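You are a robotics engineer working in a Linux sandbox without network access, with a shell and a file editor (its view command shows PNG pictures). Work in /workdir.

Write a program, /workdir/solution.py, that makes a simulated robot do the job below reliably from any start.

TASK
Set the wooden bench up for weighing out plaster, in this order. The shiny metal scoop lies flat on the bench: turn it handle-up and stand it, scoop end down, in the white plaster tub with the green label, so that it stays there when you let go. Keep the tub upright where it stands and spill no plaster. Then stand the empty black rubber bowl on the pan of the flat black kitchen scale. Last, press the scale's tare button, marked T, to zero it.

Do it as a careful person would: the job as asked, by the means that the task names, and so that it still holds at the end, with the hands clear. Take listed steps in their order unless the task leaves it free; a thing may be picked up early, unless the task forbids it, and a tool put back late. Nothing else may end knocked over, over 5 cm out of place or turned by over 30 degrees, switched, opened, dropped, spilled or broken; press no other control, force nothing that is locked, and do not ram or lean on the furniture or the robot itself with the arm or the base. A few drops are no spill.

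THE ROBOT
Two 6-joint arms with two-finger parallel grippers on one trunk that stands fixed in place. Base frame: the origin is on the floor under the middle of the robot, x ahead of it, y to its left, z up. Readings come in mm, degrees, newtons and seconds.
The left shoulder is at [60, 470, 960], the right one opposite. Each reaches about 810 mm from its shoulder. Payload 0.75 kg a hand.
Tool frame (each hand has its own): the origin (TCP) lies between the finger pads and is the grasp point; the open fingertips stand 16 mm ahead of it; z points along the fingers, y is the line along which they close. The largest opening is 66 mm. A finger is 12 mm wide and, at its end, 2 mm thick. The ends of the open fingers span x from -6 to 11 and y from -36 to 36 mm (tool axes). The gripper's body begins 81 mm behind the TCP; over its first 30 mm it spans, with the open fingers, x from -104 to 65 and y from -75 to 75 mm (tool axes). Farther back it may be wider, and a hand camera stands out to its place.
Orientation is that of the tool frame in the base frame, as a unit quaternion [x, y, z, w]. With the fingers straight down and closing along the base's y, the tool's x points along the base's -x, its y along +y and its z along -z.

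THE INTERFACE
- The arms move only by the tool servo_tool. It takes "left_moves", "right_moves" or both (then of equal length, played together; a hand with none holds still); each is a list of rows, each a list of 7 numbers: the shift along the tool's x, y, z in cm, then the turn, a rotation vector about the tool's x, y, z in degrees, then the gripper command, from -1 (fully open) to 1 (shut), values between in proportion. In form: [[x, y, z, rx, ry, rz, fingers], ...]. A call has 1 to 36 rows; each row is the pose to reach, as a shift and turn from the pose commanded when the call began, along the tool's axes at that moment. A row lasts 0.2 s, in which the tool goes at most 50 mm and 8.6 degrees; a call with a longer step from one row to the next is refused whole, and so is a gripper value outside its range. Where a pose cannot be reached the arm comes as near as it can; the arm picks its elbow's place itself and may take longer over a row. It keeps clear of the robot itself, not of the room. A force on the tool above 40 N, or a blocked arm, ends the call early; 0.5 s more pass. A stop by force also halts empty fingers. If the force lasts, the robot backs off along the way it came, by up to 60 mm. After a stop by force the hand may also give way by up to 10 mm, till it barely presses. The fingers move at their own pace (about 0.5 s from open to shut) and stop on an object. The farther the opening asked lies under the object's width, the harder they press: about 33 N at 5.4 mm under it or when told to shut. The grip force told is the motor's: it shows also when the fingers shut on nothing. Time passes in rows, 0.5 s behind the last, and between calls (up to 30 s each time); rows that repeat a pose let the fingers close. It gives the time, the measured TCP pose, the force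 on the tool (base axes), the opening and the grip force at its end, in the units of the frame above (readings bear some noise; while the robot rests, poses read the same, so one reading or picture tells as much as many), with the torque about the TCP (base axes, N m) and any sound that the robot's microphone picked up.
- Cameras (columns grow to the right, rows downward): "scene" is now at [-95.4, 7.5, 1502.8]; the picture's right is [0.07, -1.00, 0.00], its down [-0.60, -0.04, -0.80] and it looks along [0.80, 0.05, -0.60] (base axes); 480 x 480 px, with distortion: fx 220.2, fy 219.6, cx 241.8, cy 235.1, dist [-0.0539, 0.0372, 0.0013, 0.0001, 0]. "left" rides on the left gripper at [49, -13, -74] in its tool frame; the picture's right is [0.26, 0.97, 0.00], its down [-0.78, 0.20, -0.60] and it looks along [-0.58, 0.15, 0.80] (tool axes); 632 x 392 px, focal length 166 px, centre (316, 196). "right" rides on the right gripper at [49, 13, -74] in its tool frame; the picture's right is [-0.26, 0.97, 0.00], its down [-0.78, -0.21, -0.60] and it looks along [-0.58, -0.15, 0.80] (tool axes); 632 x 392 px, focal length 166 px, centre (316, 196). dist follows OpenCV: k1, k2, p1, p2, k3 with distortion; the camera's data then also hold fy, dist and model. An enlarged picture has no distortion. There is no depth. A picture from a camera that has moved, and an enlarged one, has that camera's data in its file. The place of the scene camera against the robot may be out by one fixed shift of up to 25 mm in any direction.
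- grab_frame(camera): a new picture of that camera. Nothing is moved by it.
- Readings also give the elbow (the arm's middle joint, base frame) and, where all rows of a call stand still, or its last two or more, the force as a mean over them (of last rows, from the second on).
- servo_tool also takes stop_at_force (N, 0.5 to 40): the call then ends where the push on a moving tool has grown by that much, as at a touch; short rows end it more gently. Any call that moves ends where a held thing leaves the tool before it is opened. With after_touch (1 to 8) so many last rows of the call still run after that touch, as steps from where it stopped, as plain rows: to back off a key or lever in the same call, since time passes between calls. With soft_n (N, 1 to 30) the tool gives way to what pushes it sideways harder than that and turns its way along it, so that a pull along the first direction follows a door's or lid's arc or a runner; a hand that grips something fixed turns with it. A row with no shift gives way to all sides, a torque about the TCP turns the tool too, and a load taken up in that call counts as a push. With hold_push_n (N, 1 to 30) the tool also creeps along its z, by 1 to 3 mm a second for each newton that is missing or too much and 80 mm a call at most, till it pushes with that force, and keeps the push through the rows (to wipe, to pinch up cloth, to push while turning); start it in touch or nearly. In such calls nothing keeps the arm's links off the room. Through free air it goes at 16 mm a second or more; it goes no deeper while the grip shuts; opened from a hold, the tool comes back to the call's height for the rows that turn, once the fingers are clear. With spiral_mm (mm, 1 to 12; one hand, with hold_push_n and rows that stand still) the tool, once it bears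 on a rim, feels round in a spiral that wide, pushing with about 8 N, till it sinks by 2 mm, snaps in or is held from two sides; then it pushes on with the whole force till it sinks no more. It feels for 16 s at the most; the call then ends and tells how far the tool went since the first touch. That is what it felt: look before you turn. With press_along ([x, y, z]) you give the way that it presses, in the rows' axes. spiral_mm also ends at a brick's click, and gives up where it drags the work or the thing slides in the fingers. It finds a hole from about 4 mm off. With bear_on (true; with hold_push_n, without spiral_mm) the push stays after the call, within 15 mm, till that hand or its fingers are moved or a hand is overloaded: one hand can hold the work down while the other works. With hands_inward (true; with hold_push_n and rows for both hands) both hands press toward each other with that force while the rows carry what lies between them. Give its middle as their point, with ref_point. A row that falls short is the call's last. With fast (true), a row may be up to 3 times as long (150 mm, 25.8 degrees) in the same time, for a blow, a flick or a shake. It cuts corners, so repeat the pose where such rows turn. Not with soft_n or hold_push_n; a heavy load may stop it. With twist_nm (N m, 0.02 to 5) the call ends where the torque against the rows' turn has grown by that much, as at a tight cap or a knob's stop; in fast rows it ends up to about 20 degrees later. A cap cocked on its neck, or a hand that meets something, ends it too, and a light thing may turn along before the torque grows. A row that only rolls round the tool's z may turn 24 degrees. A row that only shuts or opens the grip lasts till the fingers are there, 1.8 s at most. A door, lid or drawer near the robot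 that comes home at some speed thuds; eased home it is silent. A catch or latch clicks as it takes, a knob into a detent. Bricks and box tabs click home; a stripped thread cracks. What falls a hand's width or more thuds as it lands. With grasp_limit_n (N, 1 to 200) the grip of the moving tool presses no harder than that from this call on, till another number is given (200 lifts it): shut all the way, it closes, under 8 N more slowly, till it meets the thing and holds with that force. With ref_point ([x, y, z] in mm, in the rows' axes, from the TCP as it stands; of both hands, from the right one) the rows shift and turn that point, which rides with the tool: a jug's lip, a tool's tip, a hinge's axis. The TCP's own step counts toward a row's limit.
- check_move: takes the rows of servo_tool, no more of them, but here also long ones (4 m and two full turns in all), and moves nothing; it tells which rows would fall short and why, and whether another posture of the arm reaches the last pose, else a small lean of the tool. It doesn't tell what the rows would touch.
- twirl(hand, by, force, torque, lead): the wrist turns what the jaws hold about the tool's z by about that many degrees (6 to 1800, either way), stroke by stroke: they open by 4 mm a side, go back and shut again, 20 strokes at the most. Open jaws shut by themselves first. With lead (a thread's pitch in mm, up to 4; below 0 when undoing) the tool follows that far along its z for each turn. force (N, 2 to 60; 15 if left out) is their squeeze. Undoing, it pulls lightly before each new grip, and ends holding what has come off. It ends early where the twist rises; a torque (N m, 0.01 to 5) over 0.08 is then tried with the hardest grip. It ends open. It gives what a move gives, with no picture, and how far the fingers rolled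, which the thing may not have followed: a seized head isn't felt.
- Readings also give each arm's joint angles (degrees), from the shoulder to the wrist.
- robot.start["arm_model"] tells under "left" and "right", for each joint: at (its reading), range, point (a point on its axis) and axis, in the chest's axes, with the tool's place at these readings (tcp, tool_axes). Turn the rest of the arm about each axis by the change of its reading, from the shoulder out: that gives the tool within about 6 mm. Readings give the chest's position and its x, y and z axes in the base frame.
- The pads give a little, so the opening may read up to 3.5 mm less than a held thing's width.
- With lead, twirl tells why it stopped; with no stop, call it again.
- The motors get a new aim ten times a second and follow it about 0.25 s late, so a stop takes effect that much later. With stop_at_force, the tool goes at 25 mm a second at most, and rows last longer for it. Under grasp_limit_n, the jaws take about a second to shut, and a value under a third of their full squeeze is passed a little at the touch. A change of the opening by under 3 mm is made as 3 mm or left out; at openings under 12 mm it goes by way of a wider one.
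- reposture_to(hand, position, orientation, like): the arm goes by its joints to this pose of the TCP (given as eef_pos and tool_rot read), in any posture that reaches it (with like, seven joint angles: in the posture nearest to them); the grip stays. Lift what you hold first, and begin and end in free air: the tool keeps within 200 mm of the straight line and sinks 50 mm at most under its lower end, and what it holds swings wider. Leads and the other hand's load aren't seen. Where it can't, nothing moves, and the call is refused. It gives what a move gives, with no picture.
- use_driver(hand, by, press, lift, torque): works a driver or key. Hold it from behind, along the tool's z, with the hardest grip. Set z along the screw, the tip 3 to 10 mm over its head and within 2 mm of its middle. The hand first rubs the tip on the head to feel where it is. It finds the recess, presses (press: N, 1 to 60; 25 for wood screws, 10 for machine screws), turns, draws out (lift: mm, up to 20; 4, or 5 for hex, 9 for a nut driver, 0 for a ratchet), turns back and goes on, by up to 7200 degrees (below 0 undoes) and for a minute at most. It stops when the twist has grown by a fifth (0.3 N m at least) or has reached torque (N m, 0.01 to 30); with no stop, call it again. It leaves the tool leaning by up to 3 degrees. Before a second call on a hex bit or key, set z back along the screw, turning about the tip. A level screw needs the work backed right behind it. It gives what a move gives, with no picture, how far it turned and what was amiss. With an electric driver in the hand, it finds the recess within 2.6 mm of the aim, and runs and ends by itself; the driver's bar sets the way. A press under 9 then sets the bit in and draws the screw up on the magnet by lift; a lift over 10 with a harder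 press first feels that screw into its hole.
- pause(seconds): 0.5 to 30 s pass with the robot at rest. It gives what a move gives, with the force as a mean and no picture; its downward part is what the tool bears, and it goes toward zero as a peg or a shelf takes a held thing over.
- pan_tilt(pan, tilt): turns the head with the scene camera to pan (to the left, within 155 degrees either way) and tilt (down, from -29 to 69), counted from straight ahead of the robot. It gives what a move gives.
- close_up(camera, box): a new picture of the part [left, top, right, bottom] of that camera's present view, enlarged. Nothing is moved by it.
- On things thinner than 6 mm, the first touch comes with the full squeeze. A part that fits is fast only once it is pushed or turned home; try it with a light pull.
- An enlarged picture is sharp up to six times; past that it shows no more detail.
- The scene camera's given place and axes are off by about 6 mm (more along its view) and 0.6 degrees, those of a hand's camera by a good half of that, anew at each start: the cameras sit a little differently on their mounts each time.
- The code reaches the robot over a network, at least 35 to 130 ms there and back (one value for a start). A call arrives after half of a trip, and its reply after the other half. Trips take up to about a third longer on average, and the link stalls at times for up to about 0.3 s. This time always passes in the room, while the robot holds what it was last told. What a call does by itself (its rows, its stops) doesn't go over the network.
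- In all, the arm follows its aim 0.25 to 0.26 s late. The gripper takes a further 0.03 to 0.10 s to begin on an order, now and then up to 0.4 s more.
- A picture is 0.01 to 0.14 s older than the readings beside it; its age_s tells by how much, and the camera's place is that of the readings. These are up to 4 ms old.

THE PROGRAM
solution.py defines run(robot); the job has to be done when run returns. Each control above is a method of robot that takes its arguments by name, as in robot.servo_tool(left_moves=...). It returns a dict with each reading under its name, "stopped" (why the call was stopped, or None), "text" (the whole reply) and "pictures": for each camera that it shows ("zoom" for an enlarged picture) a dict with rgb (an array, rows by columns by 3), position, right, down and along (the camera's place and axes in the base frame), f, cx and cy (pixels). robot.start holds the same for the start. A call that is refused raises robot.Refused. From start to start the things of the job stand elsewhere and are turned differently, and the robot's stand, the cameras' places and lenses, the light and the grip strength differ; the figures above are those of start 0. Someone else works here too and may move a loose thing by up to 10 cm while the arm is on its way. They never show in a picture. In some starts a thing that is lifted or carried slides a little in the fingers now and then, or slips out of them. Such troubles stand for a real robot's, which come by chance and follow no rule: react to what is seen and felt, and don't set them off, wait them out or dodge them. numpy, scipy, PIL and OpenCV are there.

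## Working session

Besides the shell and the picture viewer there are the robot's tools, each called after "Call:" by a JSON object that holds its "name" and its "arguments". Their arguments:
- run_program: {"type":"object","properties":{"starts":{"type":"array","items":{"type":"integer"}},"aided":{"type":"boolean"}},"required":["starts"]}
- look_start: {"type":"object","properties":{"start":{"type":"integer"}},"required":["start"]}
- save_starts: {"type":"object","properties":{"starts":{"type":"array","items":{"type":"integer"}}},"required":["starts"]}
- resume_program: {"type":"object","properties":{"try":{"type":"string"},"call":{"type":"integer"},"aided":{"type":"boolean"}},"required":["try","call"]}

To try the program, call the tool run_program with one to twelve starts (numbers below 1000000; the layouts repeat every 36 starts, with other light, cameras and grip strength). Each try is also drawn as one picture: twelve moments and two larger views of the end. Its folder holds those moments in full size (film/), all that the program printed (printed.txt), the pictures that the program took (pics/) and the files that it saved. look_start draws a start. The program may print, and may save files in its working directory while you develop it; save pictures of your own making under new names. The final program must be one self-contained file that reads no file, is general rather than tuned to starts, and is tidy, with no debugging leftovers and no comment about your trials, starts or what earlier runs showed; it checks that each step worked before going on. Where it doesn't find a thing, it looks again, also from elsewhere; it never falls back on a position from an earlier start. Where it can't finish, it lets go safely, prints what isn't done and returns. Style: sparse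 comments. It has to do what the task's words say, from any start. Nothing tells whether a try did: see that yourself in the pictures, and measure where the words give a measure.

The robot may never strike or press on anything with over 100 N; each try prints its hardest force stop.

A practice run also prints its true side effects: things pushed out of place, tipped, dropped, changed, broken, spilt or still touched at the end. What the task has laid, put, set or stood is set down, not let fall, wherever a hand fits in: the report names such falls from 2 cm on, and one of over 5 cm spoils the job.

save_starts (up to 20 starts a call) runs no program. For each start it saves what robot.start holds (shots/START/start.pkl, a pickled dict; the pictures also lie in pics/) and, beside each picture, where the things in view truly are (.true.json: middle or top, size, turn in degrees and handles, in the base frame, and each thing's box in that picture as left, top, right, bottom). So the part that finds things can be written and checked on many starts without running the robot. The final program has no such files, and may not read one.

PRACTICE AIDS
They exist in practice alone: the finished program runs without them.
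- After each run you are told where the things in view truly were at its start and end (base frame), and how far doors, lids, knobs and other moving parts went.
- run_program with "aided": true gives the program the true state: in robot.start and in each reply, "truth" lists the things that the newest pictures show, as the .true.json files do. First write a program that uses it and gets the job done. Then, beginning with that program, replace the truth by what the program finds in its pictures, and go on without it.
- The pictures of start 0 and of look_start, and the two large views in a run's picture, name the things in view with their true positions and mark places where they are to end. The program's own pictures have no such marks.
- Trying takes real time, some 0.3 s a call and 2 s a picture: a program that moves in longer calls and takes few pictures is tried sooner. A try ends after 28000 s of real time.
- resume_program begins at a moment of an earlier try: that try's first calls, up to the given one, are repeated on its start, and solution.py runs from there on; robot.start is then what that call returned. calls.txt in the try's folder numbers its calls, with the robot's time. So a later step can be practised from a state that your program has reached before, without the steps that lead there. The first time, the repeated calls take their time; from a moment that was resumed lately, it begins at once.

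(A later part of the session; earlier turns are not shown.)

```bash
cd /workdir/dev && cat p5_job.py
```

```text
# ---------------------------------------------------------------- the job

class Bench:
    """Where the things are, as the cameras tell it."""

    def __init__(self, robot, arms):
        self.robot, self.arms = robot, arms
        self.seen, self.lies = {}, {}  # in the scene camera's own reckoning
        self.errors = {}  # where a hand's camera has shown how far that is out
        self.missed = None  # where a hand's camera has just looked in vain
        self.scoop_in_tub = False
        self.scene = None

    def steady(self):
        """Let the arms come to rest and read where they are."""
        reply = self.robot.pause(seconds=0.6)
        for arm in self.arms:
            arm.read(reply)

    def view(self, reply, name):
        picture = reply["pictures"][name]
        axes = np.array([picture[axis] for axis in ("right", "down", "along")], float).T
        return View(picture, Pose(np.array(picture["position"], float), axes),
                    np.ones(picture["rgb"].shape[:2], np.float32))

    def whole(self, camera):
        return self.view(self.robot.grab_frame(camera=camera), camera)

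    def zoom(self, camera, box):
        return self.view(self.robot.close_up(camera=camera, box=box), "zoom")

    def scene_at(self, pose):
        return self.zoom("scene", self.scene.box(pose(rings((165, 0), (165, 70)))))

    def from_hand(self, arm):
        self.steady()
        return self.whole(arm.side).behind(map(arm.pose, finger_parts(arm.width)))

    def error_at(self, point):
        if not self.errors:
            return np.zeros(3)
        places, errors = zip(*self.errors.values())
        return np.average(errors, 0, 1 / (30 + np.linalg.norm(np.array(places) - point, axis=1)) ** 2)

    def place(self, name):
        return self.seen[name].shifted(self.error_at(self.seen[name].p))

    def confirm(self, name, pose):
        """Take over what a hand's camera has measured: as the scene camera's error, or else as a move."""
        lying = self.lies[name].levelled(pose)
        if lying.apart(self.place(name)) < (30 if self.errors else 50):
            self.errors[name] = (self.seen[name].p, lying.p - self.seen[name].p)
        self.seen[name] = lying.shifted(-self.error_at(self.seen[name].p))

    def posts(self, but=None):
        """The things as upright cylinders to keep clear of."""
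        at_large = "scoop" not in self.seen and not any(arm.load for arm in self.arms)
        sizes = {"tub": ([0, 0, 0], 80, 230) if self.scoop_in_tub or at_large else ([0, 0, 0], RIM_RADIUS, TUB_HEIGHT),
                 "bowl": ([0, 0, 0], RIM_RADIUS, BOWL_HEIGHT), "scoop": ([-65, 0, 0], 105, 20),
                 "scale": ([0, 0, 0], 115, SCALE_HEIGHT)}
        return [(*self.place(name)(middle)[:2], radius, self.seen[name].p[2] + height)
                for name, (middle, radius, height) in sizes.items() if name in self.seen and name != but]

    def masks(self, name, where):
        """The other things, as far as they could be taken for this one or hide it."""
        others = {"scoop": ("scale", "tub", "bowl"), "bowl": ("tub",), "scale": ("bowl",), "tub": ()}[name]
        return [part for other in others if other in self.seen for part in self.lies[other].parts(where(other))]

    def search_scene(self, view, name):
        """Find the thing in a view of the whole bench, and check it in an enlarged one."""
        self.seen.pop(name, None)
        masks = self.masks(name, self.seen.get)
        leads = [(*search(view.behind(masks), lie, WORK_LOW, WORK_HIGH), lie) for lie in LIES[name]]
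        _, lead, lie = max(leads, key=lambda entry: entry[0])
        near, lies = self.scene_at(lead).behind(masks), LIES[name]
        if name == "bowl" and "scale" in self.seen and lead.apart(self.seen["scale"]) < 125:
            lies = [BOWL_ON_PAN]
        score, pose, lie = max(((*settle(near, lie, lead, 15.0, least=0.7), lie) for lie in lies),
                               key=lambda entry: entry[0])
        if score > lie.sure and not (self.missed and pose.apart(self.missed) < 20):
            self.seen[name], self.lies[name] = lie.levelled(pose), lie

    def survey(self, *names):
        if self.scene is None:
            self.robot.pan_tilt(pan=0, tilt=42)
            self.scene = self.whole("scene")
        corners = [(x, y, BENCH_Z) for x in (WORK_LOW[0], WORK_HIGH[0]) for y in (WORK_LOW[1], WORK_HIGH[1])]
        view = self.zoom("scene", self.scene.box(np.array(corners)))
        for name in names:
            self.search_scene(view, name)
        self.missed = None

    def search_from(self, arm, names):
        """Look over the arm's half of the bench with its hand's camera."""
        middle = np.array([380, arm.shoulder[1] / 2, BENCH_Z + 340])
        arm.opening = WIDEST
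        arm.travel(Pose(middle, pointing(0.0, 33 * DEG)), self.posts())
        view = self.from_hand(arm)
        low, high = np.maximum(WORK_LOW, middle[:2] - 360), np.minimum(WORK_HIGH, middle[:2] + 420)
        for name in names:
            masked = view.behind(self.masks(name, self.place))
            score, pose, lie = max(((*search(masked, lie, low, high, True), lie) for lie in LIES[name]),
                                   key=lambda entry: entry[0])
            if score > lie.sure:
                self.seen[name], self.lies[name] = lie.levelled(pose).shifted(-self.error_at(pose.p)), lie

    def close_look(self, arm, name, near):
        """The thing's pose as the hand's camera has it, sought round a pose."""
        view, lie = self.from_hand(arm).behind(self.masks(name, self.place)), self.lies[name]
        score, pose = settle(view, lie, near, 18.0, True, 0.3)
        if score < lie.sure + 0.15:
            score, pose = max((score, pose), search(view, lie, near.p - 120, near.p + 120, True),
                              key=lambda entry: entry[0])
        if score < lie.sure:
            self.missed = self.seen[name]
            raise Failed(f"the {arm.side} hand does not see the {name}")
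        return pose


class TubWatch:
    """Follows the scoop over the tub from two sides, by what has changed since the tub stood alone."""

    def __init__(self, bench, watcher):
        self.bench, self.watcher, self.tub = bench, watcher, bench.place("tub")
        watcher.opening = WIDEST
        watcher.travel(plan_watch(watcher, self.tub), bench.posts())
        space = rings((135, -20), (135, 370))
        self.tubs = {"scene": bench.seen["tub"], watcher.side: self.tub}
        self.boxes = {camera: bench.whole(camera).box(tub(space)) for camera, tub in self.tubs.items()}
        self.backgrounds = {}
        self.backgrounds.update(zip(self.boxes, self.views()))

    def views(self):
        """Both pictures, with each camera moved so that it has the tub in the same place."""
        self.bench.steady()
        views = []
        for camera, box in self.boxes.items():
            view = replace(self.bench.zoom(camera, box), before=self.backgrounds.get(camera))
            spread = [20, 20, 0, 0, 0, 0]
            if camera != "scene":
                view = view.behind(map(self.watcher.pose, finger_parts(WIDEST)))
                spread = [22, 22, 18, 4, 4, 0]
            score, self.tubs[camera] = fit([view], TUB, self.tubs[camera], spread, 12.0)
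            if score < 0.35:
                raise Failed("the tub is not where it was")
            views.append(view.aligned(self.tubs[camera], self.tub))
        return views

    def held_scoop(self, worker):
        views = [view.behind(map(worker.pose, hand_parts(worker.width))) for view in self.views()]
        best = (-1.0, None)
        for pivot in (0, -20, 20, -40):
            near = worker.pose @ Pose(np.zeros(3), rot_y(pivot * DEG)) @ worker.load.held
            best = max(best, fit(views, SCOOP_ALOFT, near, [15, 15, 15, 6, 8, 4], 12.0), key=lambda entry: entry[0])
            if best[0] > 0.58:
                break
        if best[0] < 0.46:
            raise Failed("the scoop is not seen over the tub")
        return best[1]

    def scoop_stands(self, facing):
        views = [view.behind(map(self.tub, TUB_PARTS)) for view in self.views()]
        for turn in (0, 90, -90, 180):
            near = standing_scoop(self.tub, facing + turn * DEG, IN_TUB)
            score, scoop = fit(views, SCOOP_ALOFT, near, [8, 25, 25, 20, 10, 10], 14.0, 0.3)
            if score > 0.42 and scoop.R[2, 0] > np.cos(40 * DEG):
                return True
        return False


class Job:
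    STEPS = ("stand the scoop in the tub", "stand the bowl on the scale", "tare the scale")

    def __init__(self, robot):
        self.robot = robot
        self.arms = [Arm(robot, "left"), Arm(robot, "right")]
        self.bench = Bench(robot, self.arms)
        self.layings = self.handovers = self.settings = 0
        self.pressed = False

    def best_arm(self, plan, *args):
        """Cost, plan and arm for whichever arm does it best."""
        return cheapest((*plan(arm, *args), arm) for arm in self.arms)

    def park(self, *arms):
        for arm in arms or self.arms:
            rest = Pose(np.array([250.0, np.sign(arm.shoulder[1]) * 640, BENCH_Z + 270]), pointing(0.0, 0.0))
            if self.bench.scene is None:
                arm.reposture(arm.joints(rest))
            elif arm.pose.apart(rest) > 40:
                arm.travel(rest, self.bench.posts())

    def find(self, *names):
        """With the arms out of the way, find these things; look from the hands for what the head misses."""
        self.park()
        self.bench.survey(*names)
        for arm in (*self.arms, None):
            missing = [name for name in names if name not in self.bench.seen]
            if not missing:
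                return
            if not arm:
                raise Failed(f"the {' and the '.join(missing)} cannot be found")
            self.bench.search_from(arm, missing)
            self.park()

    def take(self, arm, name, grip, hull):
        """Close in till the thing is seen twice in one place, then grip it and lift it."""
        bench = self.bench
        pose, posts = bench.place(name), bench.posts()
        _, look = cheapest((arm.strain(look) + crowding([look], hand_points(WIDEST), posts, 40) + 0.7 * rank, look)
                           for rank, look in enumerate(grip.looks(pose)))
        arm.opening = WIDEST
        arm.travel(look, posts)
        pose = bench.close_look(arm, name, pose)
        arm.opening = grip.opening
        for _ in range(4):
            if pose.apart(bench.place(name)) > 60:
                raise Failed(f"the {name} has moved")
            arm.reach(grip.hover(pose))
            before, pose = pose, bench.close_look(arm, name, pose)
            if np.linalg.norm((pose.p - before.p)[:2]) < 7:
                break
        else:
            raise Failed(f"the {name} does not keep still")
        bench.confirm(name, pose)
        arm.reach(grip.on(pose))
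        arm.fingers(0)
        if not grip.widths[0] < arm.width < grip.widths[1]:
            raise Failed(f"the {arm.side} hand has no proper hold of the {name}")
        held = grip.on(pose).inverse() @ Pose(pose.p, bench.lies[name].levelled(pose).R)
        arm.load = Load(hull, held, arm.pose @ held, grip.opening)
        del bench.seen[name]
        lifts = [arm.pose.backed(back).shifted(up * UP) for back, up in ((15, 35), (35, 20), (55, 5))]
        arm.line(min(lifts, key=arm.strain))

    def put_down(self, arm, place):
        """Lower what the hand holds till it bears, let go and draw back."""
        tool = place @ arm.load.held.inverse()
        arm.travel(tool.shifted(35 * UP), self.bench.posts())
        arm.reach(tool.shifted(20 * UP))
        if not arm.feel(tool, 30):
            raise Failed(f"the {arm.side} hand finds nothing to put its load on")
        arm.release(arm.load.opening)
        self.withdraw(arm)

    def withdraw(self, arm):
        ways = [arm.pose.backed(back).shifted(up * UP) for back, up in ((35, 50), (55, 30), (80, 5))]
        arm.line(min(ways, key=arm.strain))

    def let_go(self):
        """Put back whatever is held and take the hands away from the things."""
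        for arm in self.arms:
            if arm.load:
                cost, place = cheapest(free_places(arm, self.bench.posts(), 20 * DEG))
                self.put_down(arm, place if cost < np.inf else arm.load.source)
            if arm.opening == 0:
                arm.fingers(45)
                self.withdraw(arm)
            elif arm.pose.p[2] < BENCH_Z + 60:
                self.withdraw(arm)

    def take_scoop(self, arm, grip):
        self.take(arm, "scoop", grip, SCOOP_HULL)
        look = self.bench.lies["scoop"].look
        score, scoop = fit([self.bench.from_hand(arm)], look, arm.pose @ arm.load.held, [5, 3, 4, 6, 10, 3], 8.0)
        if score > 0.45:
            arm.load.held = arm.pose.inverse() @ scoop

    def lay_scoop_anew(self):
        bench = self.bench
        self.layings += 1
        cost, grip, arm = self.best_arm(plan_any_grip, bench.place("scoop"), bench.posts("scoop"))
        if cost == np.inf:
            raise Failed("the scoop is out of reach")
        self.take_scoop(arm, grip)
        self.put_down(arm, plan_laying(arm, bench.place("tub"), bench.posts()))

    def line_up(self, worker, watch):
        """Bring the scoop upright over the tub's mouth. Tells which way it faces there."""
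        tub, load, posts = watch.tub, worker.load, self.bench.posts()
        cost, facing = plan_standing(worker, tub, load.held, posts)
        if cost == np.inf:
            raise Failed("the scoop has turned in the fingers")
        worker.travel(standing_scoop(tub, facing, OVER_TUB) @ load.held.inverse(), posts)
        over = standing_scoop(tub, facing, OVER_TUB - 10)
        for _ in range(6):
            scoop = watch.held_scoop(worker)
            load.held = worker.pose.inverse() @ scoop
            if np.linalg.norm((over(SCOOP_TIP) - scoop(SCOOP_TIP))[:2]) < 7 and over.angle_to(scoop) < 6 * DEG:
                return facing
            worker.reach(over @ load.held.inverse())
        raise Failed("the scoop does not line up with the tub")

    def lower_scoop(self, worker, tub, facing):
        above, inside, bottom = (standing_scoop(tub, facing, height) @ worker.load.held.inverse()
                                 for height in (OVER_TUB - 20, 25, IN_TUB))
        worker.reach(above)
        if worker.feel(inside, 0, step=12.0, lag=14.0):
            worker.line(above.shifted(20 * UP))
            raise Failed("the scoop has caught on the tub")
        worker.feel(bottom, 24)
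        worker.release(30)
        worker.fingers(WIDEST)
        worker.line(worker.pose.backed(90).shifted(20 * UP))

    def stand_scoop(self):
        bench = self.bench
        if not bench.errors:
            self.look_at_scale()
        cost, grip, worker = self.best_arm(plan_scoop, bench.place("scoop"), bench.place("tub"), bench.posts("scoop"))
        if cost > 9 + 30 * self.layings:
            return self.lay_scoop_anew()
        self.park(worker)
        watch, facing = TubWatch(bench, self.arms[worker is self.arms[0]]), 0.0
        self.take_scoop(worker, grip)
        try:
            facing = self.line_up(worker, watch)
            self.lower_scoop(worker, watch.tub, facing)
        except Failed as trouble:
            if worker.load:
                raise
            print(f"Trouble: {trouble}.")
            self.let_go()
        self.park(worker)
        bench.scoop_in_tub = watch.scoop_stands(facing)
        if not bench.scoop_in_tub:
            raise Failed("the scoop does not stand in the tub")

    def look_at_scale(self):
        """The arm that can press the button, its pose for that, and the scale as its camera has it."""
        bench = self.bench
        cost, press, arm = self.best_arm(plan_press, bench.place("scale")(BUTTON), bench.posts("scale"))
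        if cost == np.inf:
            raise Failed("the scale is out of reach")
        arm.opening = WIDEST
        arm.travel(press.shifted([15, 0, 105]), bench.posts())
        scale = bench.close_look(arm, "scale", bench.place("scale"))
        bench.confirm("scale", scale)
        return arm, press, scale

    def hand_bowl_over(self):
        bench = self.bench
        self.handovers += 1
        bowl, posts = bench.place("bowl"), bench.posts("bowl")
        cost, grip, arm = self.best_arm(lambda arm: cheapest(wall_grips(arm, bowl, posts)))
        if cost == np.inf:
            raise Failed("the bowl is out of reach")
        self.take(arm, "bowl", grip, BOWL_HULL)
        taker = min(self.arms, key=lambda arm: bench.place("scale").apart(Pose(arm.shoulder)))
        self.put_down(arm, plan_handover(arm, taker, posts))

    def set_bowl(self):
        bench = self.bench
        posts = bench.posts("bowl")
        cost, grip, arm = self.best_arm(plan_bowl, bench.place("bowl"), bench.place("scale")(PAN), posts)
        if cost > 20 + 30 * self.handovers:
            return self.hand_bowl_over()
        self.pressed = False
        self.take(arm, "bowl", grip, BOWL_HULL)
        place = plan_setting(arm, bench.place("scale")(PAN), arm.load.held, posts)[1]
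        if not place:
            raise Failed("the bowl cannot be brought to the scale")
        self.put_down(arm, place)
        self.settings += 1
        bench.seen["bowl"], bench.lies["bowl"] = bench.seen["scale"] @ Pose(PAN), BOWL_ON_PAN

    def tare(self):
        arm, press, scale = self.look_at_scale()
        arm.opening = 0
        for _ in range(4):
            arm.reach(Pose(scale(BUTTON) + 20 * UP, press.R).backed(16), within=2.5)
            before, scale = scale, self.bench.close_look(arm, "scale", scale)
            if np.linalg.norm(scale(BUTTON) - before(BUTTON)) < 4:
                break
        press = Pose(scale(BUTTON), press.R).backed(16)
        arm.reach(press.shifted(8 * UP), within=2.5)
        self.pressed = arm.feel(press, 30, step=3.0, lag=16.0)
        arm.line(press.shifted(100 * UP))
        arm.opening = WIDEST

    def steps_done(self):
        """Look the bench over and count the steps that hold."""
        bench = self.bench
        if not bench.scoop_in_tub:
            self.find("scale", "tub", "bowl", "scoop")
            return 0
        self.find("scale", "tub", "bowl")
        scale = bench.seen["scale"]
        if bench.seen["bowl"].apart(scale @ Pose(PAN)) > 15 + 5 * self.settings:
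            return 1
        return 3 if self.pressed and shows_zero(bench.scene_at(scale), scale) else 2

    def attempt(self, action):
        try:
            action()
        except (Failed, self.robot.Refused) as trouble:
            print(f"Trouble: {trouble}.")

    def advance(self):
        self.let_go()
        self.done = self.steps_done()
        if self.done < len(self.STEPS):
            (self.stand_scoop, self.set_bowl, self.tare)[self.done]()

    def run(self):
        self.done = 0
        for _ in range(16):
            self.attempt(self.advance)
            if self.done == len(self.STEPS):
                print("Done.")
                return
        self.attempt(self.let_go)
        self.attempt(self.park)
        print(f"Not done: {'; '.join(self.STEPS[self.done:])}.")


def run(robot):
    Job(robot).run()
```

```bash
cd /workdir/dev && cat p4_plan.py x2.py spy.py
```

```text
# ---------------------------------------------------------------- planning

SCOOP_UPRIGHT = rot_y(-96 * DEG)
OVER_TUB, IN_TUB = TUB_HEIGHT + 28, 4.0
BOWL_OPENING = 48.0


def ranked(options):
    """Tuples that begin with a cost, the cheapest first."""
    return sorted(options, key=lambda option: option[0])


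def cheapest(options):
    return min(options, key=lambda option: option[0], default=(np.inf, None))


def crowding(poses, points, posts, wanted=25.0):
    """A cost for coming nearer than wanted to the bench or the posts, or for reaching past the work area."""
    placed = np.vstack([pose(points) for pose in poses])
    gap = clearance(placed, posts)
    if gap < 4:
        return np.inf
    return max(0, (wanted - gap) / 7) ** 2 + max(0, (placed[:, 0].max() - WORK_HIGH[0]) / 15) ** 2


def standing_scoop(tub, facing, height):
    """The scoop upright with its tip this high in the tub."""
    R = rot_z(facing) @ SCOOP_UPRIGHT
    return Pose(tub.p + rot_z(facing) @ [19, 0, height] - R @ SCOOP_TIP, R)


def plan_standing(arm, tub, held, posts):
    """Cost and facing of the best way to stand the held scoop in the tub."""
    grip, best = held.inverse(), (np.inf, 0.0)
    ahead = heading(tub.p - arm.shoulder) - heading((SCOOP_UPRIGHT @ grip.R)[:, 2])
    for swing in np.arange(-50, 31, 5) * DEG:
        facing = ahead + np.sign(arm.shoulder[1]) * swing
        over, down = (standing_scoop(tub, facing, height) @ grip for height in (OVER_TUB, IN_TUB))
        cost = arm.strain(over, down) + abs(swing + 25 * DEG) / (20 * DEG)
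        if cost < best[0]:
            best = min(best, (cost + crowding([down], hand_points(50), posts), facing))
    return best


def plan_watch(arm, tub):
    """A pose from which the hand's camera sees the tub from the side, across the scene camera's view."""
    options = []
    for bearing, distance in itertools.product(np.arange(30, 101, 5) * DEG, range(220, 471, 25)):
        yaw = -np.sign(arm.shoulder[1]) * bearing
        tool = Pose(tub.p + rot_z(yaw) @ [-distance, 0, 230], pointing(yaw, 65 * DEG))
        cost = arm.strain(tool) + ((bearing - 75 * DEG) / (15 * DEG)) ** 2 + ((distance - 250) / 80) ** 2
        options.append((cost, tool))
    return cheapest(options)[1]


@dataclass
class HandleGrip:
    """A grip on the lying scoop's handle, pitched toward the scoop end and leaning about the handle."""
    pitch: float
    lean: float = 0.0
    widths = (9.0, 24.0)

    @property
    def opening(self):
        return float(np.interp(abs(self.lean), [0, 35 * DEG], [50, 36]))

    def on(self, scoop):
        R = scoop.level().R @ rot([self.lean, 0, 0]) @ pointing(0.0, -self.pitch)
        height = OPEN_SIDE_UP if scoop.R[2, 2] > 0 else OPEN_SIDE_DOWN
        room = height - 3 + (hand_points(self.opening)[:4] @ R[2]).min()
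        # The neck holds best; a hand that leans over the scoop end needs more room.
        along = np.interp(self.pitch, [-15 * DEG, 15 * DEG], [-15, -20]) if self.pitch > -17 * DEG else 8
        return Pose(scoop([along, 0, 0]), R).backed(max(room / R[2, 2], -6))

    def hover(self, scoop):
        return self.on(scoop).shifted(-52 * replace(self, pitch=max(self.pitch, 0)).on(scoop).R[:, 2])

    def looks(self, scoop):
        return [self.hover(scoop).backed(back).shifted(-ahead * scoop.R[:, 0])
                for back in (40, 20, 60) for ahead in (70, 40, 0)]

    def cost(self, arm, scoop, posts):
        poses = [self.on(scoop), self.hover(scoop)]
        cost = arm.strain(*poses) + (self.lean / (14 * DEG)) ** 2
        return cost + crowding(poses, hand_points(self.opening)[8:], posts) if cost < np.inf else cost


@dataclass
class WallGrip:
    """A grip on the bowl's wall, swung along the wall and leaning out from it."""
    azimuth: float
    swing: float
    lean: float
    flip: float
    widths = (EMPTY, 12.0)
    opening = BOWL_OPENING

    def on(self, bowl):
        out = rot_z(self.azimuth)[:, 0]
        down = -np.cos(self.lean) * UP - np.sin(self.lean) * out
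        across = np.cos(self.lean) * out - np.sin(self.lean) * UP
        return Pose(bowl(56 * out + (BOWL_HEIGHT - 14) * UP), frame(self.flip * across, rot(across * self.swing) @ down))

    def hover(self, bowl):
        return self.on(bowl).backed(25).shifted(30 * UP)

    def looks(self, bowl):
        return [self.hover(bowl).backed(back).shifted(up * UP) for back in (45, 25, 65) for up in (10, 0)]

    def cost(self, arm, bowl, posts):
        poses = [self.on(bowl), self.hover(bowl)]
        cost = arm.strain(*poses) + (self.swing / (25 * DEG)) ** 2 + ((self.lean - 6 * DEG) / (8 * DEG)) ** 2
        if cost == np.inf:
            return cost
        cost += (arm.joints(poses[0])[5] / (150 * DEG)) ** 2
        return cost + crowding(poses, hand_points(self.opening)[4:], posts, 30)


def plan_scoop(arm, scoop, tub, posts):
    """Cost and grip of the best way to take the scoop so that it can go straight into the tub."""
    best = (np.inf, None)
    for pitch in np.arange(0, 36, 5) * DEG:
        standing = plan_standing(arm, tub, HandleGrip(pitch).on(scoop).inverse() @ scoop, posts)[0]
        standing += abs(pitch - 20 * DEG) / (20 * DEG)
        if standing < best[0]:
            grips = [HandleGrip(pitch, lean) for lean in np.arange(-25, 26, 5) * DEG]
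            best = cheapest([best] + [(standing + grip.cost(arm, scoop, posts), grip) for grip in grips])
    return best


def plan_any_grip(arm, scoop, posts):
    grips = [HandleGrip(pitch * DEG, lean * DEG) for pitch in range(-35, 41, 5) for lean in range(-40, 41, 5)]
    return cheapest((grip.cost(arm, scoop, posts) + (grip.pitch / (20 * DEG)) ** 2, grip) for grip in grips)


def free_places(arm, posts, turn):
    """Costs and poses for putting the arm's load down on the bench, turned by steps from how it lay."""
    source, grip, hull = arm.load.source, arm.load.held.inverse(), arm.load.hull
    z = BENCH_Z - (hull @ source.R[2]).min()
    for x, y, yaw in itertools.product(range(500, 651, 25), range(-300, 301, 50), np.arange(-np.pi, np.pi, turn)):
        place = Pose(np.array([x, source.p[1] + y, z]), rot_z(yaw) @ source.R)
        points, tool = place(hull), place @ grip
        if (points[:, :2] > WORK_LOW + 35).all() and (points[:, :2] < WORK_HIGH - 35).all():
            cost = arm.strain(tool, tool.backed(50)) + abs(yaw) / (90 * DEG) + place.apart(source) / 150
            if cost < 8:
                cost += crowding([tool], hand_points(50)[8:], posts, 35)
                yield cost + crowding([place.shifted(45 * UP)], hull, [(*post[:3], np.inf) for post in posts], 45), place


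def plan_laying(arm, tub, posts):
    """A place to lay the held scoop down in, from which it can go straight into the tub."""
    options = [(cost + HandleGrip(15 * DEG).cost(arm, place, posts), place)
               for cost, place in free_places(arm, posts, 20 * DEG)]
    for cost, place in ranked(options)[:6]:
        if cost + plan_scoop(arm, place, tub, posts)[0] < np.inf:
            return place
    raise Failed("there is no place to lay the scoop down for a better grip")


def plan_setting(arm, spot, held, posts):
    """Cost and pose of the best way to stand the held bowl on the spot."""
    best = (np.inf, None)
    for yaw in np.arange(0, 360, 15) * DEG:
        place = Pose(spot, rot_z(yaw))
        tool = place @ held.inverse()
        poses = [tool, tool.shifted(35 * UP), tool.backed(25).shifted(35 * UP)]
        cost = arm.strain(*poses) + (arm.joints(tool)[5] / (150 * DEG)) ** 2
        if cost < best[0]:
            best = cheapest([best, (cost + crowding(poses, hand_points(BOWL_OPENING)[4:], posts, 30), place)])
    return best


def wall_grips(arm, bowl, posts):
    """Costs and grips for taking the bowl, the best first."""
    grips = itertools.starmap(WallGrip, itertools.product(
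        np.arange(0, 360, 10) * DEG, np.arange(-50, 51, 10) * DEG, np.array([6, 12, 18]) * DEG, (1, -1)))
    return ranked((grip.cost(arm, bowl, posts), grip) for grip in grips if arm.stretch(grip.on(bowl)) < LONGEST)


def plan_bowl(arm, bowl, spot, posts):
    """Cost and grip of the best way to take the bowl to the spot."""
    best = (np.inf, None)
    for cost, grip in wall_grips(arm, bowl, posts)[:30]:
        if cost < best[0]:
            held = grip.on(bowl).inverse() @ bowl
            best = cheapest([best, (cost + plan_setting(arm, spot, held, posts)[0], grip)])
    return best


def plan_handover(arm, other, posts):
    """A place to put the held bowl down in, near the other arm."""
    cost, place = cheapest((cost + place.apart(Pose(other.shoulder)) / 30, place)
                           for cost, place in free_places(arm, posts, 30 * DEG))
    if cost == np.inf:
        raise Failed("there is no place to put the bowl down for the other hand")
    return place


def plan_press(arm, button, posts):
    """Cost and tool pose with the shut fingertips on the button."""
    options = []
    for tilt, roll in itertools.product(np.arange(0, 41, 5) * DEG, np.arange(-60, 61, 30) * DEG):
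        tool = Pose(button, pointing(heading(button - arm.shoulder), tilt) @ rot_z(roll)).backed(16)
        cost = arm.strain(tool, tool.shifted(100 * UP)) + (tilt / (10 * DEG)) ** 2 + abs(roll)
        options.append((cost + crowding([tool], hand_points(0)[4:], posts), tool))
    return cheapest(options)


np.set_printoptions(precision=0,suppress=True)
def run(robot):
    r = robot.pause(seconds=0.5)
    robot.start = dict(r, arm_model={'left': {'point': [0, [60, 470, 0]]}}); robot.start['chest position'] = [0, 0, 960]
    a = Arm(robot, 'left'); a.opening = 0; a.aim_known = True
    def tr():
        t = [t for t in robot.grab_frame(camera='scene')['truth'] if 'scoop' in t['name']]
        print(a.pose.p, a.width, [(t['centre'], t['yaw'], t['tilt'], t['handles']) for t in t])
    q = np.array(Q1 if a.pose.p[0] > 550 else Q2) * a.signs * DEG + JOINT_ZERO
    q0 = a.q; a.aim = Pose(*a.forward(next(a.commands([q0]))))
    tr(); a.fingers(a.width - UNDER); print("force", a.reply["left_grasp_force"]); tr()
    for k in (1, 2, 3):
        a.follow([q0 + (q - q0) * (k - 1 + j / 4) / 3 for j in (1, 2, 3, 4)]); tr()
    a.fingers(40); robot.pause(seconds=2); tr()
Q1, Q2 = [19.2, 29.5, 47, 0.7, 65.6, -67.8], [29.9, 24.8, 68.7, -0.6, 77, -132.6]
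UNDER = 3.0


# ================= DEV ONLY
import pickle, sys, time as _time
np.set_printoptions(precision=1, suppress=True, linewidth=200)
REC, FITS, TRUTH, LOG = [], [], {}, open('log.txt', 'w')
def _where(n=1):
    f, out = sys._getframe(2), []
    while f:
        c = f.f_code.co_name
        if c in ('held_scoop','scoop_stands','close_look','search_scene','search_from','take_scoop','take','put_down','look_at_scale','tare','stand_scoop','set_bowl','views','__init__','survey','let_go','feel','reach','travel','park','withdraw','fingers','search','reposture','line_up','lower_scoop','lay_scoop_anew','hand_bowl_over','steps_done'):
            out.append(c + (':' + f.f_locals['name'] if 'name' in f.f_locals else ''))
        f = f.f_back
    return '<'.join(out[:n])
def _t(n):
    t = TRUTH.get(n)
    return t and (t.get('centre'), t.get('yaw'), t.get('tilt'), t.get('handles'))
class Spy:
    def __init__(s, r): s.r = r; s.start = r.start; s.Refused = r.Refused; s.n = 0
    def __getattr__(s, n):
        def f(**k):
            s.n += 1
            try: o = getattr(s.r, n)(**k)
            except s.Refused as e: print('REFUSED', n, e); raise
            for t in o.get('truth', []): TRUTH[t['name']] = t
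            ex = [l for l in o['text'].split('\n') if not l.startswith(('clock','left','right','chest','head pan','taken','stops so far')) and 'times; it' not in l and l != 'heard: click']
            if ex: print('   NOTE', s.n, _where(3), str(ex)[:260])
            sd = 'left' if 'left_moves' in k else 'right' if 'right_moves' in k else k.get('hand')
            if sd:
                a = JOB.arms[sd == 'right']; p = tool_pose(o, sd)
                print(s.n, o['clock'], _where(3), sd, p.p, 'w', o[sd + '_width'], 'F', o[sd + '_force'], 'q', o[sd + '_joint angles'], 'click' if 'click' in o['text'] else '', file=LOG, flush=True)
            for name, pic in (o.get('pictures') or {}).items():
                p = {a: b for a, b in pic.items() if a != 'rgb'}; p['png'] = cv2.imencode('.png', pic['rgb'])[1]; pic['id'] = len(REC)
                REC.append(dict(tag=_where(3), call=s.n, cam=k.get('camera'), zoom=name == 'zoom', pic=p, truth=dict(TRUTH),
                                arms={a.side: (a.pose.p, a.pose.R, a.width, a.load and (a.load.held.p, a.load.held.R)) for a in JOB.arms}))
                print(s.n, o.get('clock'), 'pic', pic['id'], _where(3), 'scoop', _t('flour scoop'), 'tub', _t('plaster tub'), 'bowl', _t('rubber bowl'), file=LOG, flush=True)
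            return o
        return f
_fit = fit
def fit(views, look, pose, *a, **k):
    s, p = _fit(views, look, pose, *a, **k)
    name = [n for n in ('SCOOP','SCOOP_UPTURNED','SCOOP_ALOFT','TUB','BOWL','SCALE') if globals()[n] is look][0]
    w = _where(3)
    FITS.append(dict(tag=w, look=name, score=s, pose=(p.p, p.R), prior=(pose.p, pose.R), args=(a, k),
                     views=[dict(id=v.picture['id'], cam=(v.camera.p, v.camera.R), clear=cv2.imencode('.png', v.clear.astype(np.uint8))[1], before=v.before and v.before.picture['id']) for v in views]))
    if not w.startswith('search<'):
        print('      fit', len(FITS) - 1, w, name, round(s, 2), p.p, 'd', p.p - pose.p, rotvec(pose.R.T @ p.R) / DEG, file=LOG, flush=True)
    return s, p
def run(robot):
    global JOB
    JOB = Job(Spy(robot))
    try: JOB.run()
    finally:
        pickle.dump((REC, FITS), open('rec2.pkl', 'wb')); print('calls', JOB.robot.n, 'pics', len(REC), 'clock', JOB.arms[0].reply['clock'], 'cpu', round(_time.process_time()))
_follow = Arm.follow
_LAGF = open('lag.txt', 'w')
def follow(self, path, *a, **k):
    q0 = self.q
    r = _follow(self, path, *a, **k)
    np.savetxt(_LAGF, [[JOB.robot.n, self.side == 'right', r, k.get('free', True), *q0 / DEG, *path[-1] / DEG, *self.joints(self.aim, path[-1]) / DEG, *self.q / DEG, *self.rising, *self.reply[self.side + '_force']]], '%.2f'); _LAGF.flush()
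    return r
Arm.follow = follow
```

```bash
cd /workdir/dev && cat p1_things.py p2_vision.py; cat lg.sh sf.py; ls /workdir /workdir/runs 2>/dev/null | head -80
```

```text
# ---------------------------------------------------------------- the things

TUB_HEIGHT, BOWL_HEIGHT, RIM_RADIUS, SCALE_HEIGHT = 101.0, 60.0, 63.0, 18.0
PAN = np.array([18.0, 0.0, SCALE_HEIGHT])
DISPLAY = np.array([-86.0, 0.0, SCALE_HEIGHT])
BUTTON = np.array([-86.0, -55.0, SCALE_HEIGHT + 3])


@dataclass
class Shape:
    """An outline of convex parts, and how its inside differs from what is seen around it."""
    parts: list
    greyer: float = 0.0
    lighter: float = 0.0
    newer: float = 0.0
    unlike: float = 0.0
    weight: float = 1.0


def rings(*profile):
    """Circles (radius, z) about the z axis."""
    a = (np.arange(28) + 0.5) * 2 * np.pi / 28
    return np.vstack([np.stack([r * np.cos(a), r * np.sin(a), z + 0 * a], -1) for r, z in profile])


def trough(sections, steps):
    """Points round U-shaped cross-sections (x, half width, rim, bottom), from rim to rim."""
    a = np.linspace(0, np.pi, steps)
    return np.vstack([np.stack([x + 0 * a, w * np.sign(np.cos(a)) * np.abs(np.cos(a)) ** 0.85,
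                                rim + (bottom - rim) * np.abs(np.sin(a)) ** 0.85], -1)
                      for x, w, rim, bottom in sections])


def slab(length, width, corner, *levels):
    points = rings(*((corner, z) for z in levels))
    return points + np.sign(points) * [length / 2 - corner, width / 2 - corner, 0]


# The scoop's origin is on its handle's axis; x runs to the handle's end, z to the open side.
SCOOP_SECTIONS = ((-42, 35, 12, -21), (-110, 36, 14, -24), (-135, 35, 8, -25), (-155, 28, -2, -24),
                  (-166, 14, -11, -21), (-171, 3, -16, -18))
OPEN_SIDE_UP, OPEN_SIDE_DOWN = 25.0, 14.0  # the handle's height over the bench
SCOOP_TIP = np.array([-171.0, 0.0, -17.0])
SCOOP_BODY = trough(SCOOP_SECTIONS, 13)
SCOOP_HANDLE = [np.roll(rings(*profile), 1, axis=1) for profile in
                (((7, -42), (7, -12)), ((7, -12), (9, 15), (9.5, 35), (7.5, 44), (2, 47)))]
SCOOP_HULL = np.vstack([trough(SCOOP_SECTIONS, 4), [47, 0, 0]])
TUB_PARTS = [rings((54.5, 0), (60.5, 96)), rings((RIM_RADIUS, 96), (RIM_RADIUS, TUB_HEIGHT))]
BOWL_PARTS = [rings((55, 0), (59.5, 55)), rings((RIM_RADIUS, 55), (RIM_RADIUS, BOWL_HEIGHT))]
BOWL_HULL = rings((55, 0), (RIM_RADIUS, BOWL_HEIGHT))[::2]

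# The scoop's outer walls mirror the bench, so with its open side up only the rim shows well.
SCOOP = [Shape([trough(SCOOP_SECTIONS, 2), *SCOOP_HANDLE], greyer=0.8, unlike=0.4)]
SCOOP_UPTURNED = [Shape([SCOOP_BODY, *SCOOP_HANDLE], greyer=0.8, unlike=0.4)]
SCOOP_ALOFT = [Shape([SCOOP_BODY, *SCOOP_HANDLE], newer=1.0, unlike=0.2)]
TUB = [Shape(TUB_PARTS, greyer=1.0, lighter=0.6)]
BOWL = [Shape(BOWL_PARTS, lighter=-0.8, unlike=0.7), Shape([rings((56, BOWL_HEIGHT))], lighter=-2.0)]
SCALE = [Shape([slab(219, 170, 20, 10, SCALE_HEIGHT)], greyer=0.8, lighter=-0.4),
         Shape([DISPLAY + slab(24.5, 60.5, 0.1, 0)], lighter=1.0, weight=0.5)]


@dataclass
class Lie:
    """A way for a thing to lie: its look, the score that tells it, and how high and how turned it may be."""
    look: list
    sure: float
    yaws: range = range(1)
    height: float = 0.0
    roll: float = 0.0
    rocking: float = 0.0

    def at(self, x, y, yaw):
        return Pose(np.array([x, y, BENCH_Z + self.height]), rot_z(yaw) @ rot([self.roll, 0, 0]))

    def levelled(self, pose):
        return self.at(*pose.p[:2], heading(pose.R[:, 0]))

    def parts(self, pose):
        return [pose(part) for part in self.look[0].parts]


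LIES = {"scale": [Lie(SCALE, 0.42, range(-75, 76, 15))], "tub": [Lie(TUB, 0.42)], "bowl": [Lie(BOWL, 0.52)],
        "scoop": [Lie(SCOOP, 0.39, range(0, 360, 15), OPEN_SIDE_UP, 0.0, 8.0),
                  Lie(SCOOP_UPTURNED, 0.39, range(0, 360, 15), OPEN_SIDE_DOWN, np.pi, 6.0)]}
BOWL_ON_PAN = Lie(BOWL, 0.52, height=SCALE_HEIGHT)


# ---------------------------------------------------------------- vision

def tone_map(rgb):
    """Greyness (wood has the least), lightness and redness, in steps that tell things apart."""
    red, green, blue = np.log(cv2.GaussianBlur(rgb.astype(np.float32), None, 0.6) + 12).transpose(2, 0, 1)
    return np.dstack([(blue - green) / 0.13, (red + green + blue) / 1.5, (red - green) / 0.13])


def newness(tones, before):
    """How much each pixel has changed, allowing for a camera that has crept."""
    (dx, dy), _ = cv2.phaseCorrelate(*(cv2.GaussianBlur(t[..., 1], None, 1.0) for t in (before, tones)),
                                     cv2.createHanningWindow(tones.shape[1::-1], cv2.CV_32F))
    before = cv2.warpAffine(before, np.array([[1, 0, dx], [0, 1, dy]]), None, borderMode=cv2.BORDER_REPLICATE)
    change = cv2.GaussianBlur(tones - before, None, 0.8)
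    change = ((change - np.median(change, axis=(0, 1))) ** 2).sum(-1)
    edges = sum(cv2.GaussianBlur(slope ** 2, None, 1.5).sum(-1) for slope in np.gradient(before, axis=(0, 1)))
    return np.log1p(np.minimum(change / (6 * np.median(change) + 0.25 * edges + 1e-4), 20))


@dataclass
class View:
    """One picture, in which things are found by the contrast across their outlines."""
    picture: dict
    camera: Pose
    clear: np.ndarray
    before: "View" = None
    maps: dict = field(default_factory=dict)

    def behind(self, parts):
        """The view with whatever these convex parts cover left out."""
        clear = self.clear.copy()
        for part in parts:
            cv2.fillConvexPoly(clear, cv2.convexHull(self.project(part).astype(np.int32)), 0)
        return replace(self, clear=clear, maps={})

    def aligned(self, seen, pose):
        """The view with its camera moved so that what was seen lies at the pose."""
        return replace(self, camera=pose @ seen.inverse() @ self.camera)

    def project(self, points):
        local = (points - self.camera.p) @ self.camera.R
        xy = local[..., :2] / np.maximum(local[..., 2:], 5)
        if "dist" in self.picture:
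            k1, k2 = self.picture["dist"][:2]
            r2 = np.minimum((xy ** 2).sum(-1, keepdims=True), 3)
            xy = xy * (1 + k1 * r2 + k2 * r2 ** 2)
        return xy * self.picture["f"] + [self.picture["cx"], self.picture["cy"]]

    def box(self, points):
        size, uv = np.array(self.clear.shape[::-1]), self.project(points)
        low = np.clip(uv.min(0), 0, size - 20)
        return [int(v) for v in (*low, *np.clip(uv.max(0), low + 20, size))]

    def tones(self, points, blur):
        """Greyness, lightness, newness and visibility at these points, smoothed over blur mm."""
        if not self.maps:
            tones = tone_map(self.picture["rgb"])
            new = newness(tones, tone_map(self.before.picture["rgb"])) if self.before else 0 * self.clear
            self.maps["sharp"] = np.dstack([tones[..., :2], new, self.clear]).astype(np.float32)
        depth = (points.reshape(-1, 3)[::7].mean(0) - self.camera.p) @ self.camera.R[:, 2]
        level = int(np.clip(round(2 * np.log2(blur * self.picture["f"] / max(depth, 60))), -2, 8))
        if level not in self.maps:
            self.maps[level] = cv2.GaussianBlur(self.maps["sharp"], None, 2 ** (level / 2))
        uv = self.project(points).astype(np.float32).reshape(-1, points.shape[-2], 2)
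        return cv2.remap(self.maps[level], uv, None, cv2.INTER_LINEAR).reshape(points.shape[:-1] + (4,))

    def outline(self, shape, pose, count):
        """Points on the outline and their outward directions, in the thing's axes."""
        eye, hulls, loops = pose.inverse()(self.camera.p), [], []
        for part in shape.parts:
            uv = self.project(pose(part)).astype(np.float32)
            order = cv2.convexHull(uv, returnPoints=False)[:, 0]
            corners = part[np.append(order, order[0])]
            lengths = np.linalg.norm(np.diff(unit(corners - eye), axis=0), axis=1)
            hulls.append(uv[order])
            loops.append((corners, np.append(0, np.cumsum(lengths))))
        spacing, points, out = sum(marks[-1] for _, marks in loops) / count, [], []
        for corners, marks in loops:
            at = np.arange(spacing / 2, marks[-1], spacing)
            points.append(np.stack([np.interp(at, marks, column) for column in corners.T], -1))
            out.append(unit(np.cross(np.diff(corners, axis=0)[np.searchsorted(marks, at) - 1], points[-1] - eye)))
        points, out = np.vstack(points), np.vstack(out)
        beside, free = self.project(pose(points + 1.5 * out)), np.ones(len(points), bool)
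        for hull in hulls:
            sides, spokes = np.roll(hull, -1, 0) - hull, beside[:, None] - hull
            free &= (sides[:, 0] * spokes[..., 1] < sides[:, 1] * spokes[..., 0]).any(1)
        return points[free], out[free]

    def contrast(self, look, pose, least, reach=2.5, shifts=np.zeros((1, 3)), turns=np.eye(3), count=150):
        """How well the outline matches, up to 1, with the pose shifted and turned in its own axes.

        The score drops where less than the share `least` of the outline is in sight.
        """
        p, R = pose(shifts)[:, None], (pose.R @ turns).swapaxes(-1, -2)
        score, weight = np.zeros((2, len(shifts)))
        for shape in look:
            points, out = self.outline(shape, pose, count * shape.weight)
            if len(points):
                inside, outside = (self.tones(p + (points + s * reach * out) @ R, 0.6 * reach) for s in (-1, 1))
                step, seen = (inside - outside)[..., :3], (inside[..., 3] * outside[..., 3]) ** 2
                match = (1 - shape.unlike) * np.tanh(step @ [shape.greyer, shape.lighter, shape.newer])
                match += shape.unlike * np.tanh(2 * np.abs(step[..., 1]))
                score += shape.weight * (seen * match).mean(-1)
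                weight += shape.weight * seen.mean(-1)
        return score / np.maximum(weight, least * sum(shape.weight for shape in look))


def fit(views, look, pose, spread, coarse=8.0, least=0.4):
    """Score and pose of the best match near the pose; spread is in mm and degrees, in the thing's axes."""
    random = np.random.default_rng(0)
    spread = np.multiply(spread, [1, 1, 1, DEG, DEG, DEG])
    mean, scatter, now = np.zeros(6), np.eye(6), pose
    for reach in np.clip(np.geomspace(1.4 * coarse, 1.2, 14), 1.5, coarse):
        tries = random.multivariate_normal(mean, scatter, 400)
        turns = rot(mean[3:] * spread[3:]).T @ rot(tries[:, 3:] * spread[3:])
        shifts = ((tries - mean) * spread)[:, :3] @ pose.R.T @ now.R
        merit = np.mean([view.contrast(look, now, least, reach, shifts, turns) for view in views], 0)
        best = tries[np.argsort(merit - 0.02 * np.log1p(tries ** 2).sum(1))[-32:]]
        mean, scatter = best.mean(0), 0.3 * scatter + 0.9 * np.cov(best.T)
        now = pose @ Pose(mean[:3] * spread[:3], rot(mean[3:] * spread[3:]))
    return np.mean([view.contrast(look, now, least) for view in views]), now


def settle(view, lie, near, within, loose=False, least=0.4):
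    """Fit a thing that lies near a pose. A hand's camera is loose: off in height and tilt as well."""
    tilt = 3.0 if loose else 0.0
    spread = [within, within, 2 * tilt, max(tilt, lie.rocking), tilt, 7.0 if len(lie.yaws) > 1 else 0.0]
    return fit([view], lie.look, lie.levelled(near), spread, max(6.0, within / 2), least)


def search(view, lie, low, high, loose=False):
    """Score and pose of the best match for a thing lying anywhere between two corners on the bench."""
    grid = np.array([(x, y, 0.0) for x in range(-55, 60, 10) for y in range(-55, 60, 10)])
    xs, ys = (np.arange(a + 60, b + 1, 120) for a, b in zip(low[:2], high[:2]))
    found = []
    for x, y, yaw in itertools.product(xs, ys, lie.yaws):
        pose = lie.at(x, y, yaw * DEG)
        scores = view.contrast(lie.look, pose, 0.8, 8.0, grid @ pose.R, count=60)
        found.append((scores.max(), pose.shifted(grid[scores.argmax()])))
    leads = []
    for _, pose in sorted(found, key=lambda entry: -entry[0]):
        if len(leads) < 4 and all(pose.apart(lead) > 40 or pose.angle_to(lead) > 40 * DEG for lead in leads):
            leads.append(pose)
    return max((settle(view, lie, lead, 10.0, loose, 0.7) for lead in leads), key=lambda entry: entry[0])


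def shows_zero(view, scale):
    """Whether a line across the display meets just four strokes: two of the 0 and two of the g."""
    right, down = np.meshgrid(np.arange(-26, 26, 0.25), np.arange(-1.5, 2, 0.5))
    dark = -view.tones(scale(DISPLAY + np.dstack([-down, -right, 0 * down])), 0.5)[..., 1].mean(0)
    peaks, sizes = find_peaks(dark, prominence=0.01)
    strokes = right[0, peaks[sizes["prominences"] > 0.15 * sizes["prominences"].max(initial=0)]]
    return len(strokes) == 4 and 24 < np.ptp(strokes) < 32

# lg.sh run pattern
grep -n "$2" /workdir/runs/$1/log.txt | grep -v " pic .*survey" | sed -e 's/^[0-9]*://' -e 's/ tub (.*//' -e 's/ q \[.*\]//' -e 's/<stand_scoop//' -e 's/<set_bowl//' -e 's/None pic/pic/' -e 's/\.0\([],]\)/\1/g' -e 's/  */ /g'| cut -c1-150
# sf.py cols size crop run:fit,fit ...   (fit "n" suffix: newness map)
exec(open('/workdir/dev/lib.py').read())
cols,S,crop=int(sys.argv[1]),int(sys.argv[2]),float(sys.argv[3]); ims=[]
for a in sys.argv[4:]:
    rn,fs=a.split(':'); REC,FITS=load2(rn)
    for f in fs.split(','):
        if f[0]=='p':
            ims.append(draw(mk(pic2(REC,int(f[1:]))),[],f'{rn} {f}',None,S)); continue
        F=FITS[int(f.rstrip('n'))]
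        for v in views2(REC,F):
            look=globals()[F['look']]; p=Pose(*F['pose']); img=shade(v)
            lab=f"{rn} {f} {F['look']} {F['score']:.2f} ({v.contrast(look,p,0.4)[0]:.2f})"
            ims.append(draw(v,[(look,p,(0,255,0))],lab,crop or None,S,img))
            if f.endswith('n'):
                ims.append(draw(v,[(look,p,(0,255,0))],lab,crop or None,S,np.dstack([(v.maps['sharp'][...,2]*120).astype(np.uint8)]*3)))
sheet(ims,cols)
/workdir:
__pycache__
dev
m.png
m2.png
m_bowl.png
m_scale.png
m_scoop.png
m_tub.png
mont.py
pics
runs
shots
solution.py
start0
tab.py

/workdir/runs:
003_start0
004_start0
005_start0
005_start1
006_start0
007_start1
007_start5
007_start7
008_start11
008_start12
008_start15
008_start2
008_start3
008_start4
009_start0
009_start12
010_start0
010_start12
011_start0
011_start14
011_start21
011_start25
012_start11
012_start15
012_start19
012_start28
012_start31
012_start6
013_start19
013_start6
014_start11
014_start28
015_start11
016_start15
016_start31
016_start32
016_start5
017_start31
018_start31
019_start31
020_start31
```

```bash
cd /workdir/dev && sed -i 's/^UNDER = .*/UNDER = 4.5/' x2.py && cat p0_head.py p1_things.py p2_vision.py p3_arm.py x2.py > ../solution.py; for r in 017 018 019 020; do echo == $r; cat ../runs/${r}_start31/printed.txt | cut -c1-220; done; sed -n '55,70p;90,100p' ../runs/016_start31/calls.txt | cut -c1-200
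```

```text
== 017
[484. 223. 947.] 15.2 [([527.0, 227.0, 944.0], -171.0, 170, [[462.0, 218.0, 940.0]])]
[490. 221. 960.] 15.2 [([532.0, 227.0, 959.0], -168.0, 171, [[468.0, 215.0, 953.0]])]
[499. 221. 979.] 0.0 [([687.0, 216.0, 46.0], 27.0, 61, [[743.0, 241.0, 23.0]])]
[ 506.  216. 1003.] 0.0 [([661.0, 235.0, 21.0], 21.0, 1, [[722.0, 259.0, 25.0]])]
[ 507.  216. 1006.] 40.0 [([661.0, 235.0, 21.0], 21.0, 0, [[721.0, 260.0, 25.0]])]
== 018
[589. 354. 959.] 16.5 [([601.0, 389.0, 949.0], -115.0, 1, [[575.0, 329.0, 954.0]])]
[611. 324. 996.] 16.5 [([620.0, 360.0, 985.0], -108.0, 14, [[601.0, 298.0, 996.0]])]
[ 627.  294. 1047.] 16.5 [([635.0, 328.0, 1031.0], -103.0, 28, [[621.0, 269.0, 1056.0]])]
[ 637.  267. 1108.] 0.0 [([555.0, 285.0, 901.0], 179.0, 19, [[490.0, 284.0, 905.0]])]
[ 637.  267. 1108.] 40.0 [([555.0, 284.0, 901.0], 179.0, 21, [[490.0, 283.0, 905.0]])]
== 019
[485. 224. 947.] 15.2 [([527.0, 227.0, 944.0], -171.0, 170, [[462.0, 218.0, 940.0]])]
force 16.9
[485. 224. 948.] 15.5 [([528.0, 227.0, 945.0], -170.0, 170, [[463.0, 218.0, 941.0]])]
[490. 221. 961.] 15.5 [([533.0, 226.0, 960.0], -168.0, 171, [[468.0, 214.0, 954.0]])]
[498. 221. 978.] 12.0 [([519.0, 218.0, 894.0], -162.0, 169, [[456.0, 200.0, 890.0]])]
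[ 506.  216. 1003.] 12.0 [([519.0, 218.0, 894.0], -162.0, 169, [[456.0, 200.0, 890.0]])]
[ 508.  216. 1005.] 40.0 [([519.0, 218.0, 894.0], -162.0, 169, [[456.0, 200.0, 890.0]])]
== 020
[589. 354. 958.] 16.5 [([601.0, 389.0, 949.0], -115.0, 1, [[575.0, 329.0, 954.0]])]
force 17.1
[589. 353. 961.] 16.8 [([601.0, 388.0, 943.0], -114.0, 19, [[578.0, 332.0, 968.0]])]
[610. 324. 997.] 16.8 [([620.0, 357.0, 978.0], -111.0, 26, [[600.0, 303.0, 1009.0]])]
[ 627.  294. 1046.] 16.8 [([637.0, 325.0, 1024.0], -110.0, 40, [[618.0, 275.0, 1063.0]])]
[ 638.  265. 1102.] 15.0 [([683.0, 244.0, 1046.0], 166.0, 49, [[645.0, 253.0, 1098.0]])]
[ 638.  264. 1107.] 40.0 [([607.0, 248.0, 901.0], 168.0, 21, [[542.0, 258.0, 905.0]])]
55 97.9 s pause
56 98.0 s grab_frame
57 99.9 s servo_tool
58 101.3 s servo_tool
59 103.1 s servo_tool
60 104.2 s pause
61 104.3 s grab_frame
62 108.5 s servo_tool
63 109.9 s servo_tool
64 112.0 s servo_tool
65 112.8 s reposture_to
66 119.8 s servo_tool
67 121.0 s pause
68 121.1 s close_up
69 121.3 s close_up
70 130.1 s servo_tool
90 164.1 s grab_frame
91 166.1 s servo_tool
92 167.6 s servo_tool
93 169.4 s servo_tool
94 170.6 s pause
95 170.6 s grab_frame
96 173.3 s servo_tool
97 174.7 s servo_tool
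98 176.8 s servo_tool
99 177.6 s reposture_to
100 185.2 s servo_tool
```

Call:
{"name": "resume_program", "arguments": {"try": "016_start31", "call": 95, "aided": true}}

```text
start 31: the program ran to its end; ended at 183 s after 13 calls; force stops 0; side effects: scoop on the floor; picture: runs/021_start31/film.png
truly, at the start (base frame, mm): flour scoop middle [654.0, 398.0, 901.0], turned -78.0 degrees; plaster tub middle [731.0, 159.0, 930.0], turned 0.0 degrees; rubber bowl middle [652.0, -46.0, 910.0], turned -9.0 degrees; kitchen scale pan top [628.0, -230.0, 898.0], turned -90.0 degrees
truly, at the end (base frame, mm): flour scoop middle [453.0, 391.0, 15.0], turned 91.0 degrees; plaster tub middle [731.0, 159.0, 930.0], turned 0.0 degrees; rubber bowl middle [652.0, -46.0, 910.0], turned -9.0 degrees; kitchen scale pan top [628.0, -230.0, 898.0], turned -90.0 degrees; kitchen scale tare button middle [524.0, -285.0, 899.0], slid to -0.0 (shut 0.0, open 2.0); kitchen scale middle [610.0, -230.0, 889.0], turned -90.0 degrees; cordless driver chuck middle [878.0, 274.0, 1076.0], turned to -0.0 degrees (shut 0.0, open 360.0); cordless driver trigger middle [950.0, 279.0, 1028.0], slid to -0.0 (shut 0.0, open 8.0)
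truly, parts that move: kitchen scale tare button slides from 0 (shut) to 2 (open) mm: -0 at the start, -0 to -0 on the way, -0 at the end; cordless driver chuck turns from 0 (shut) to 360 (open) degrees: -0 at the start, -0 to -0 on the way, -0 at the end; cordless driver trigger slides from 0 (shut) to 8 (open) mm: -0 at the start, -0 to -0 on the way, -0 at the end
[485. 224. 947.] 15.2 [([527.0, 227.0, 944.0], -171.0, 170, [[462.0, 218.0, 940.0]])]
force 32.5
[485. 223. 948.] 15.2 [([527.0, 226.0, 945.0], -170.0, 170, [[463.0, 218.0, 941.0]])]
[490. 221. 961.] 15.2 [([533.0, 226.0, 960.0], -168.0, 171, [[469.0, 214.0, 954.0]])]
[500. 221. 980.] 10.2 [([424.0, 409.0, 32.0], 93.0, 146, [[424.0, 475.0, 33.0]])]
[ 506.  215. 1003.] 10.2 [([453.0, 391.0, 15.0], 91.0, 169, [[454.0, 457.0, 13.0]])]
[ 507.  214. 1006.] 40.2 [([453.0, 391.0, 15.0], 91.0, 169, [[454.0, 457.0, 13.0]])]
```

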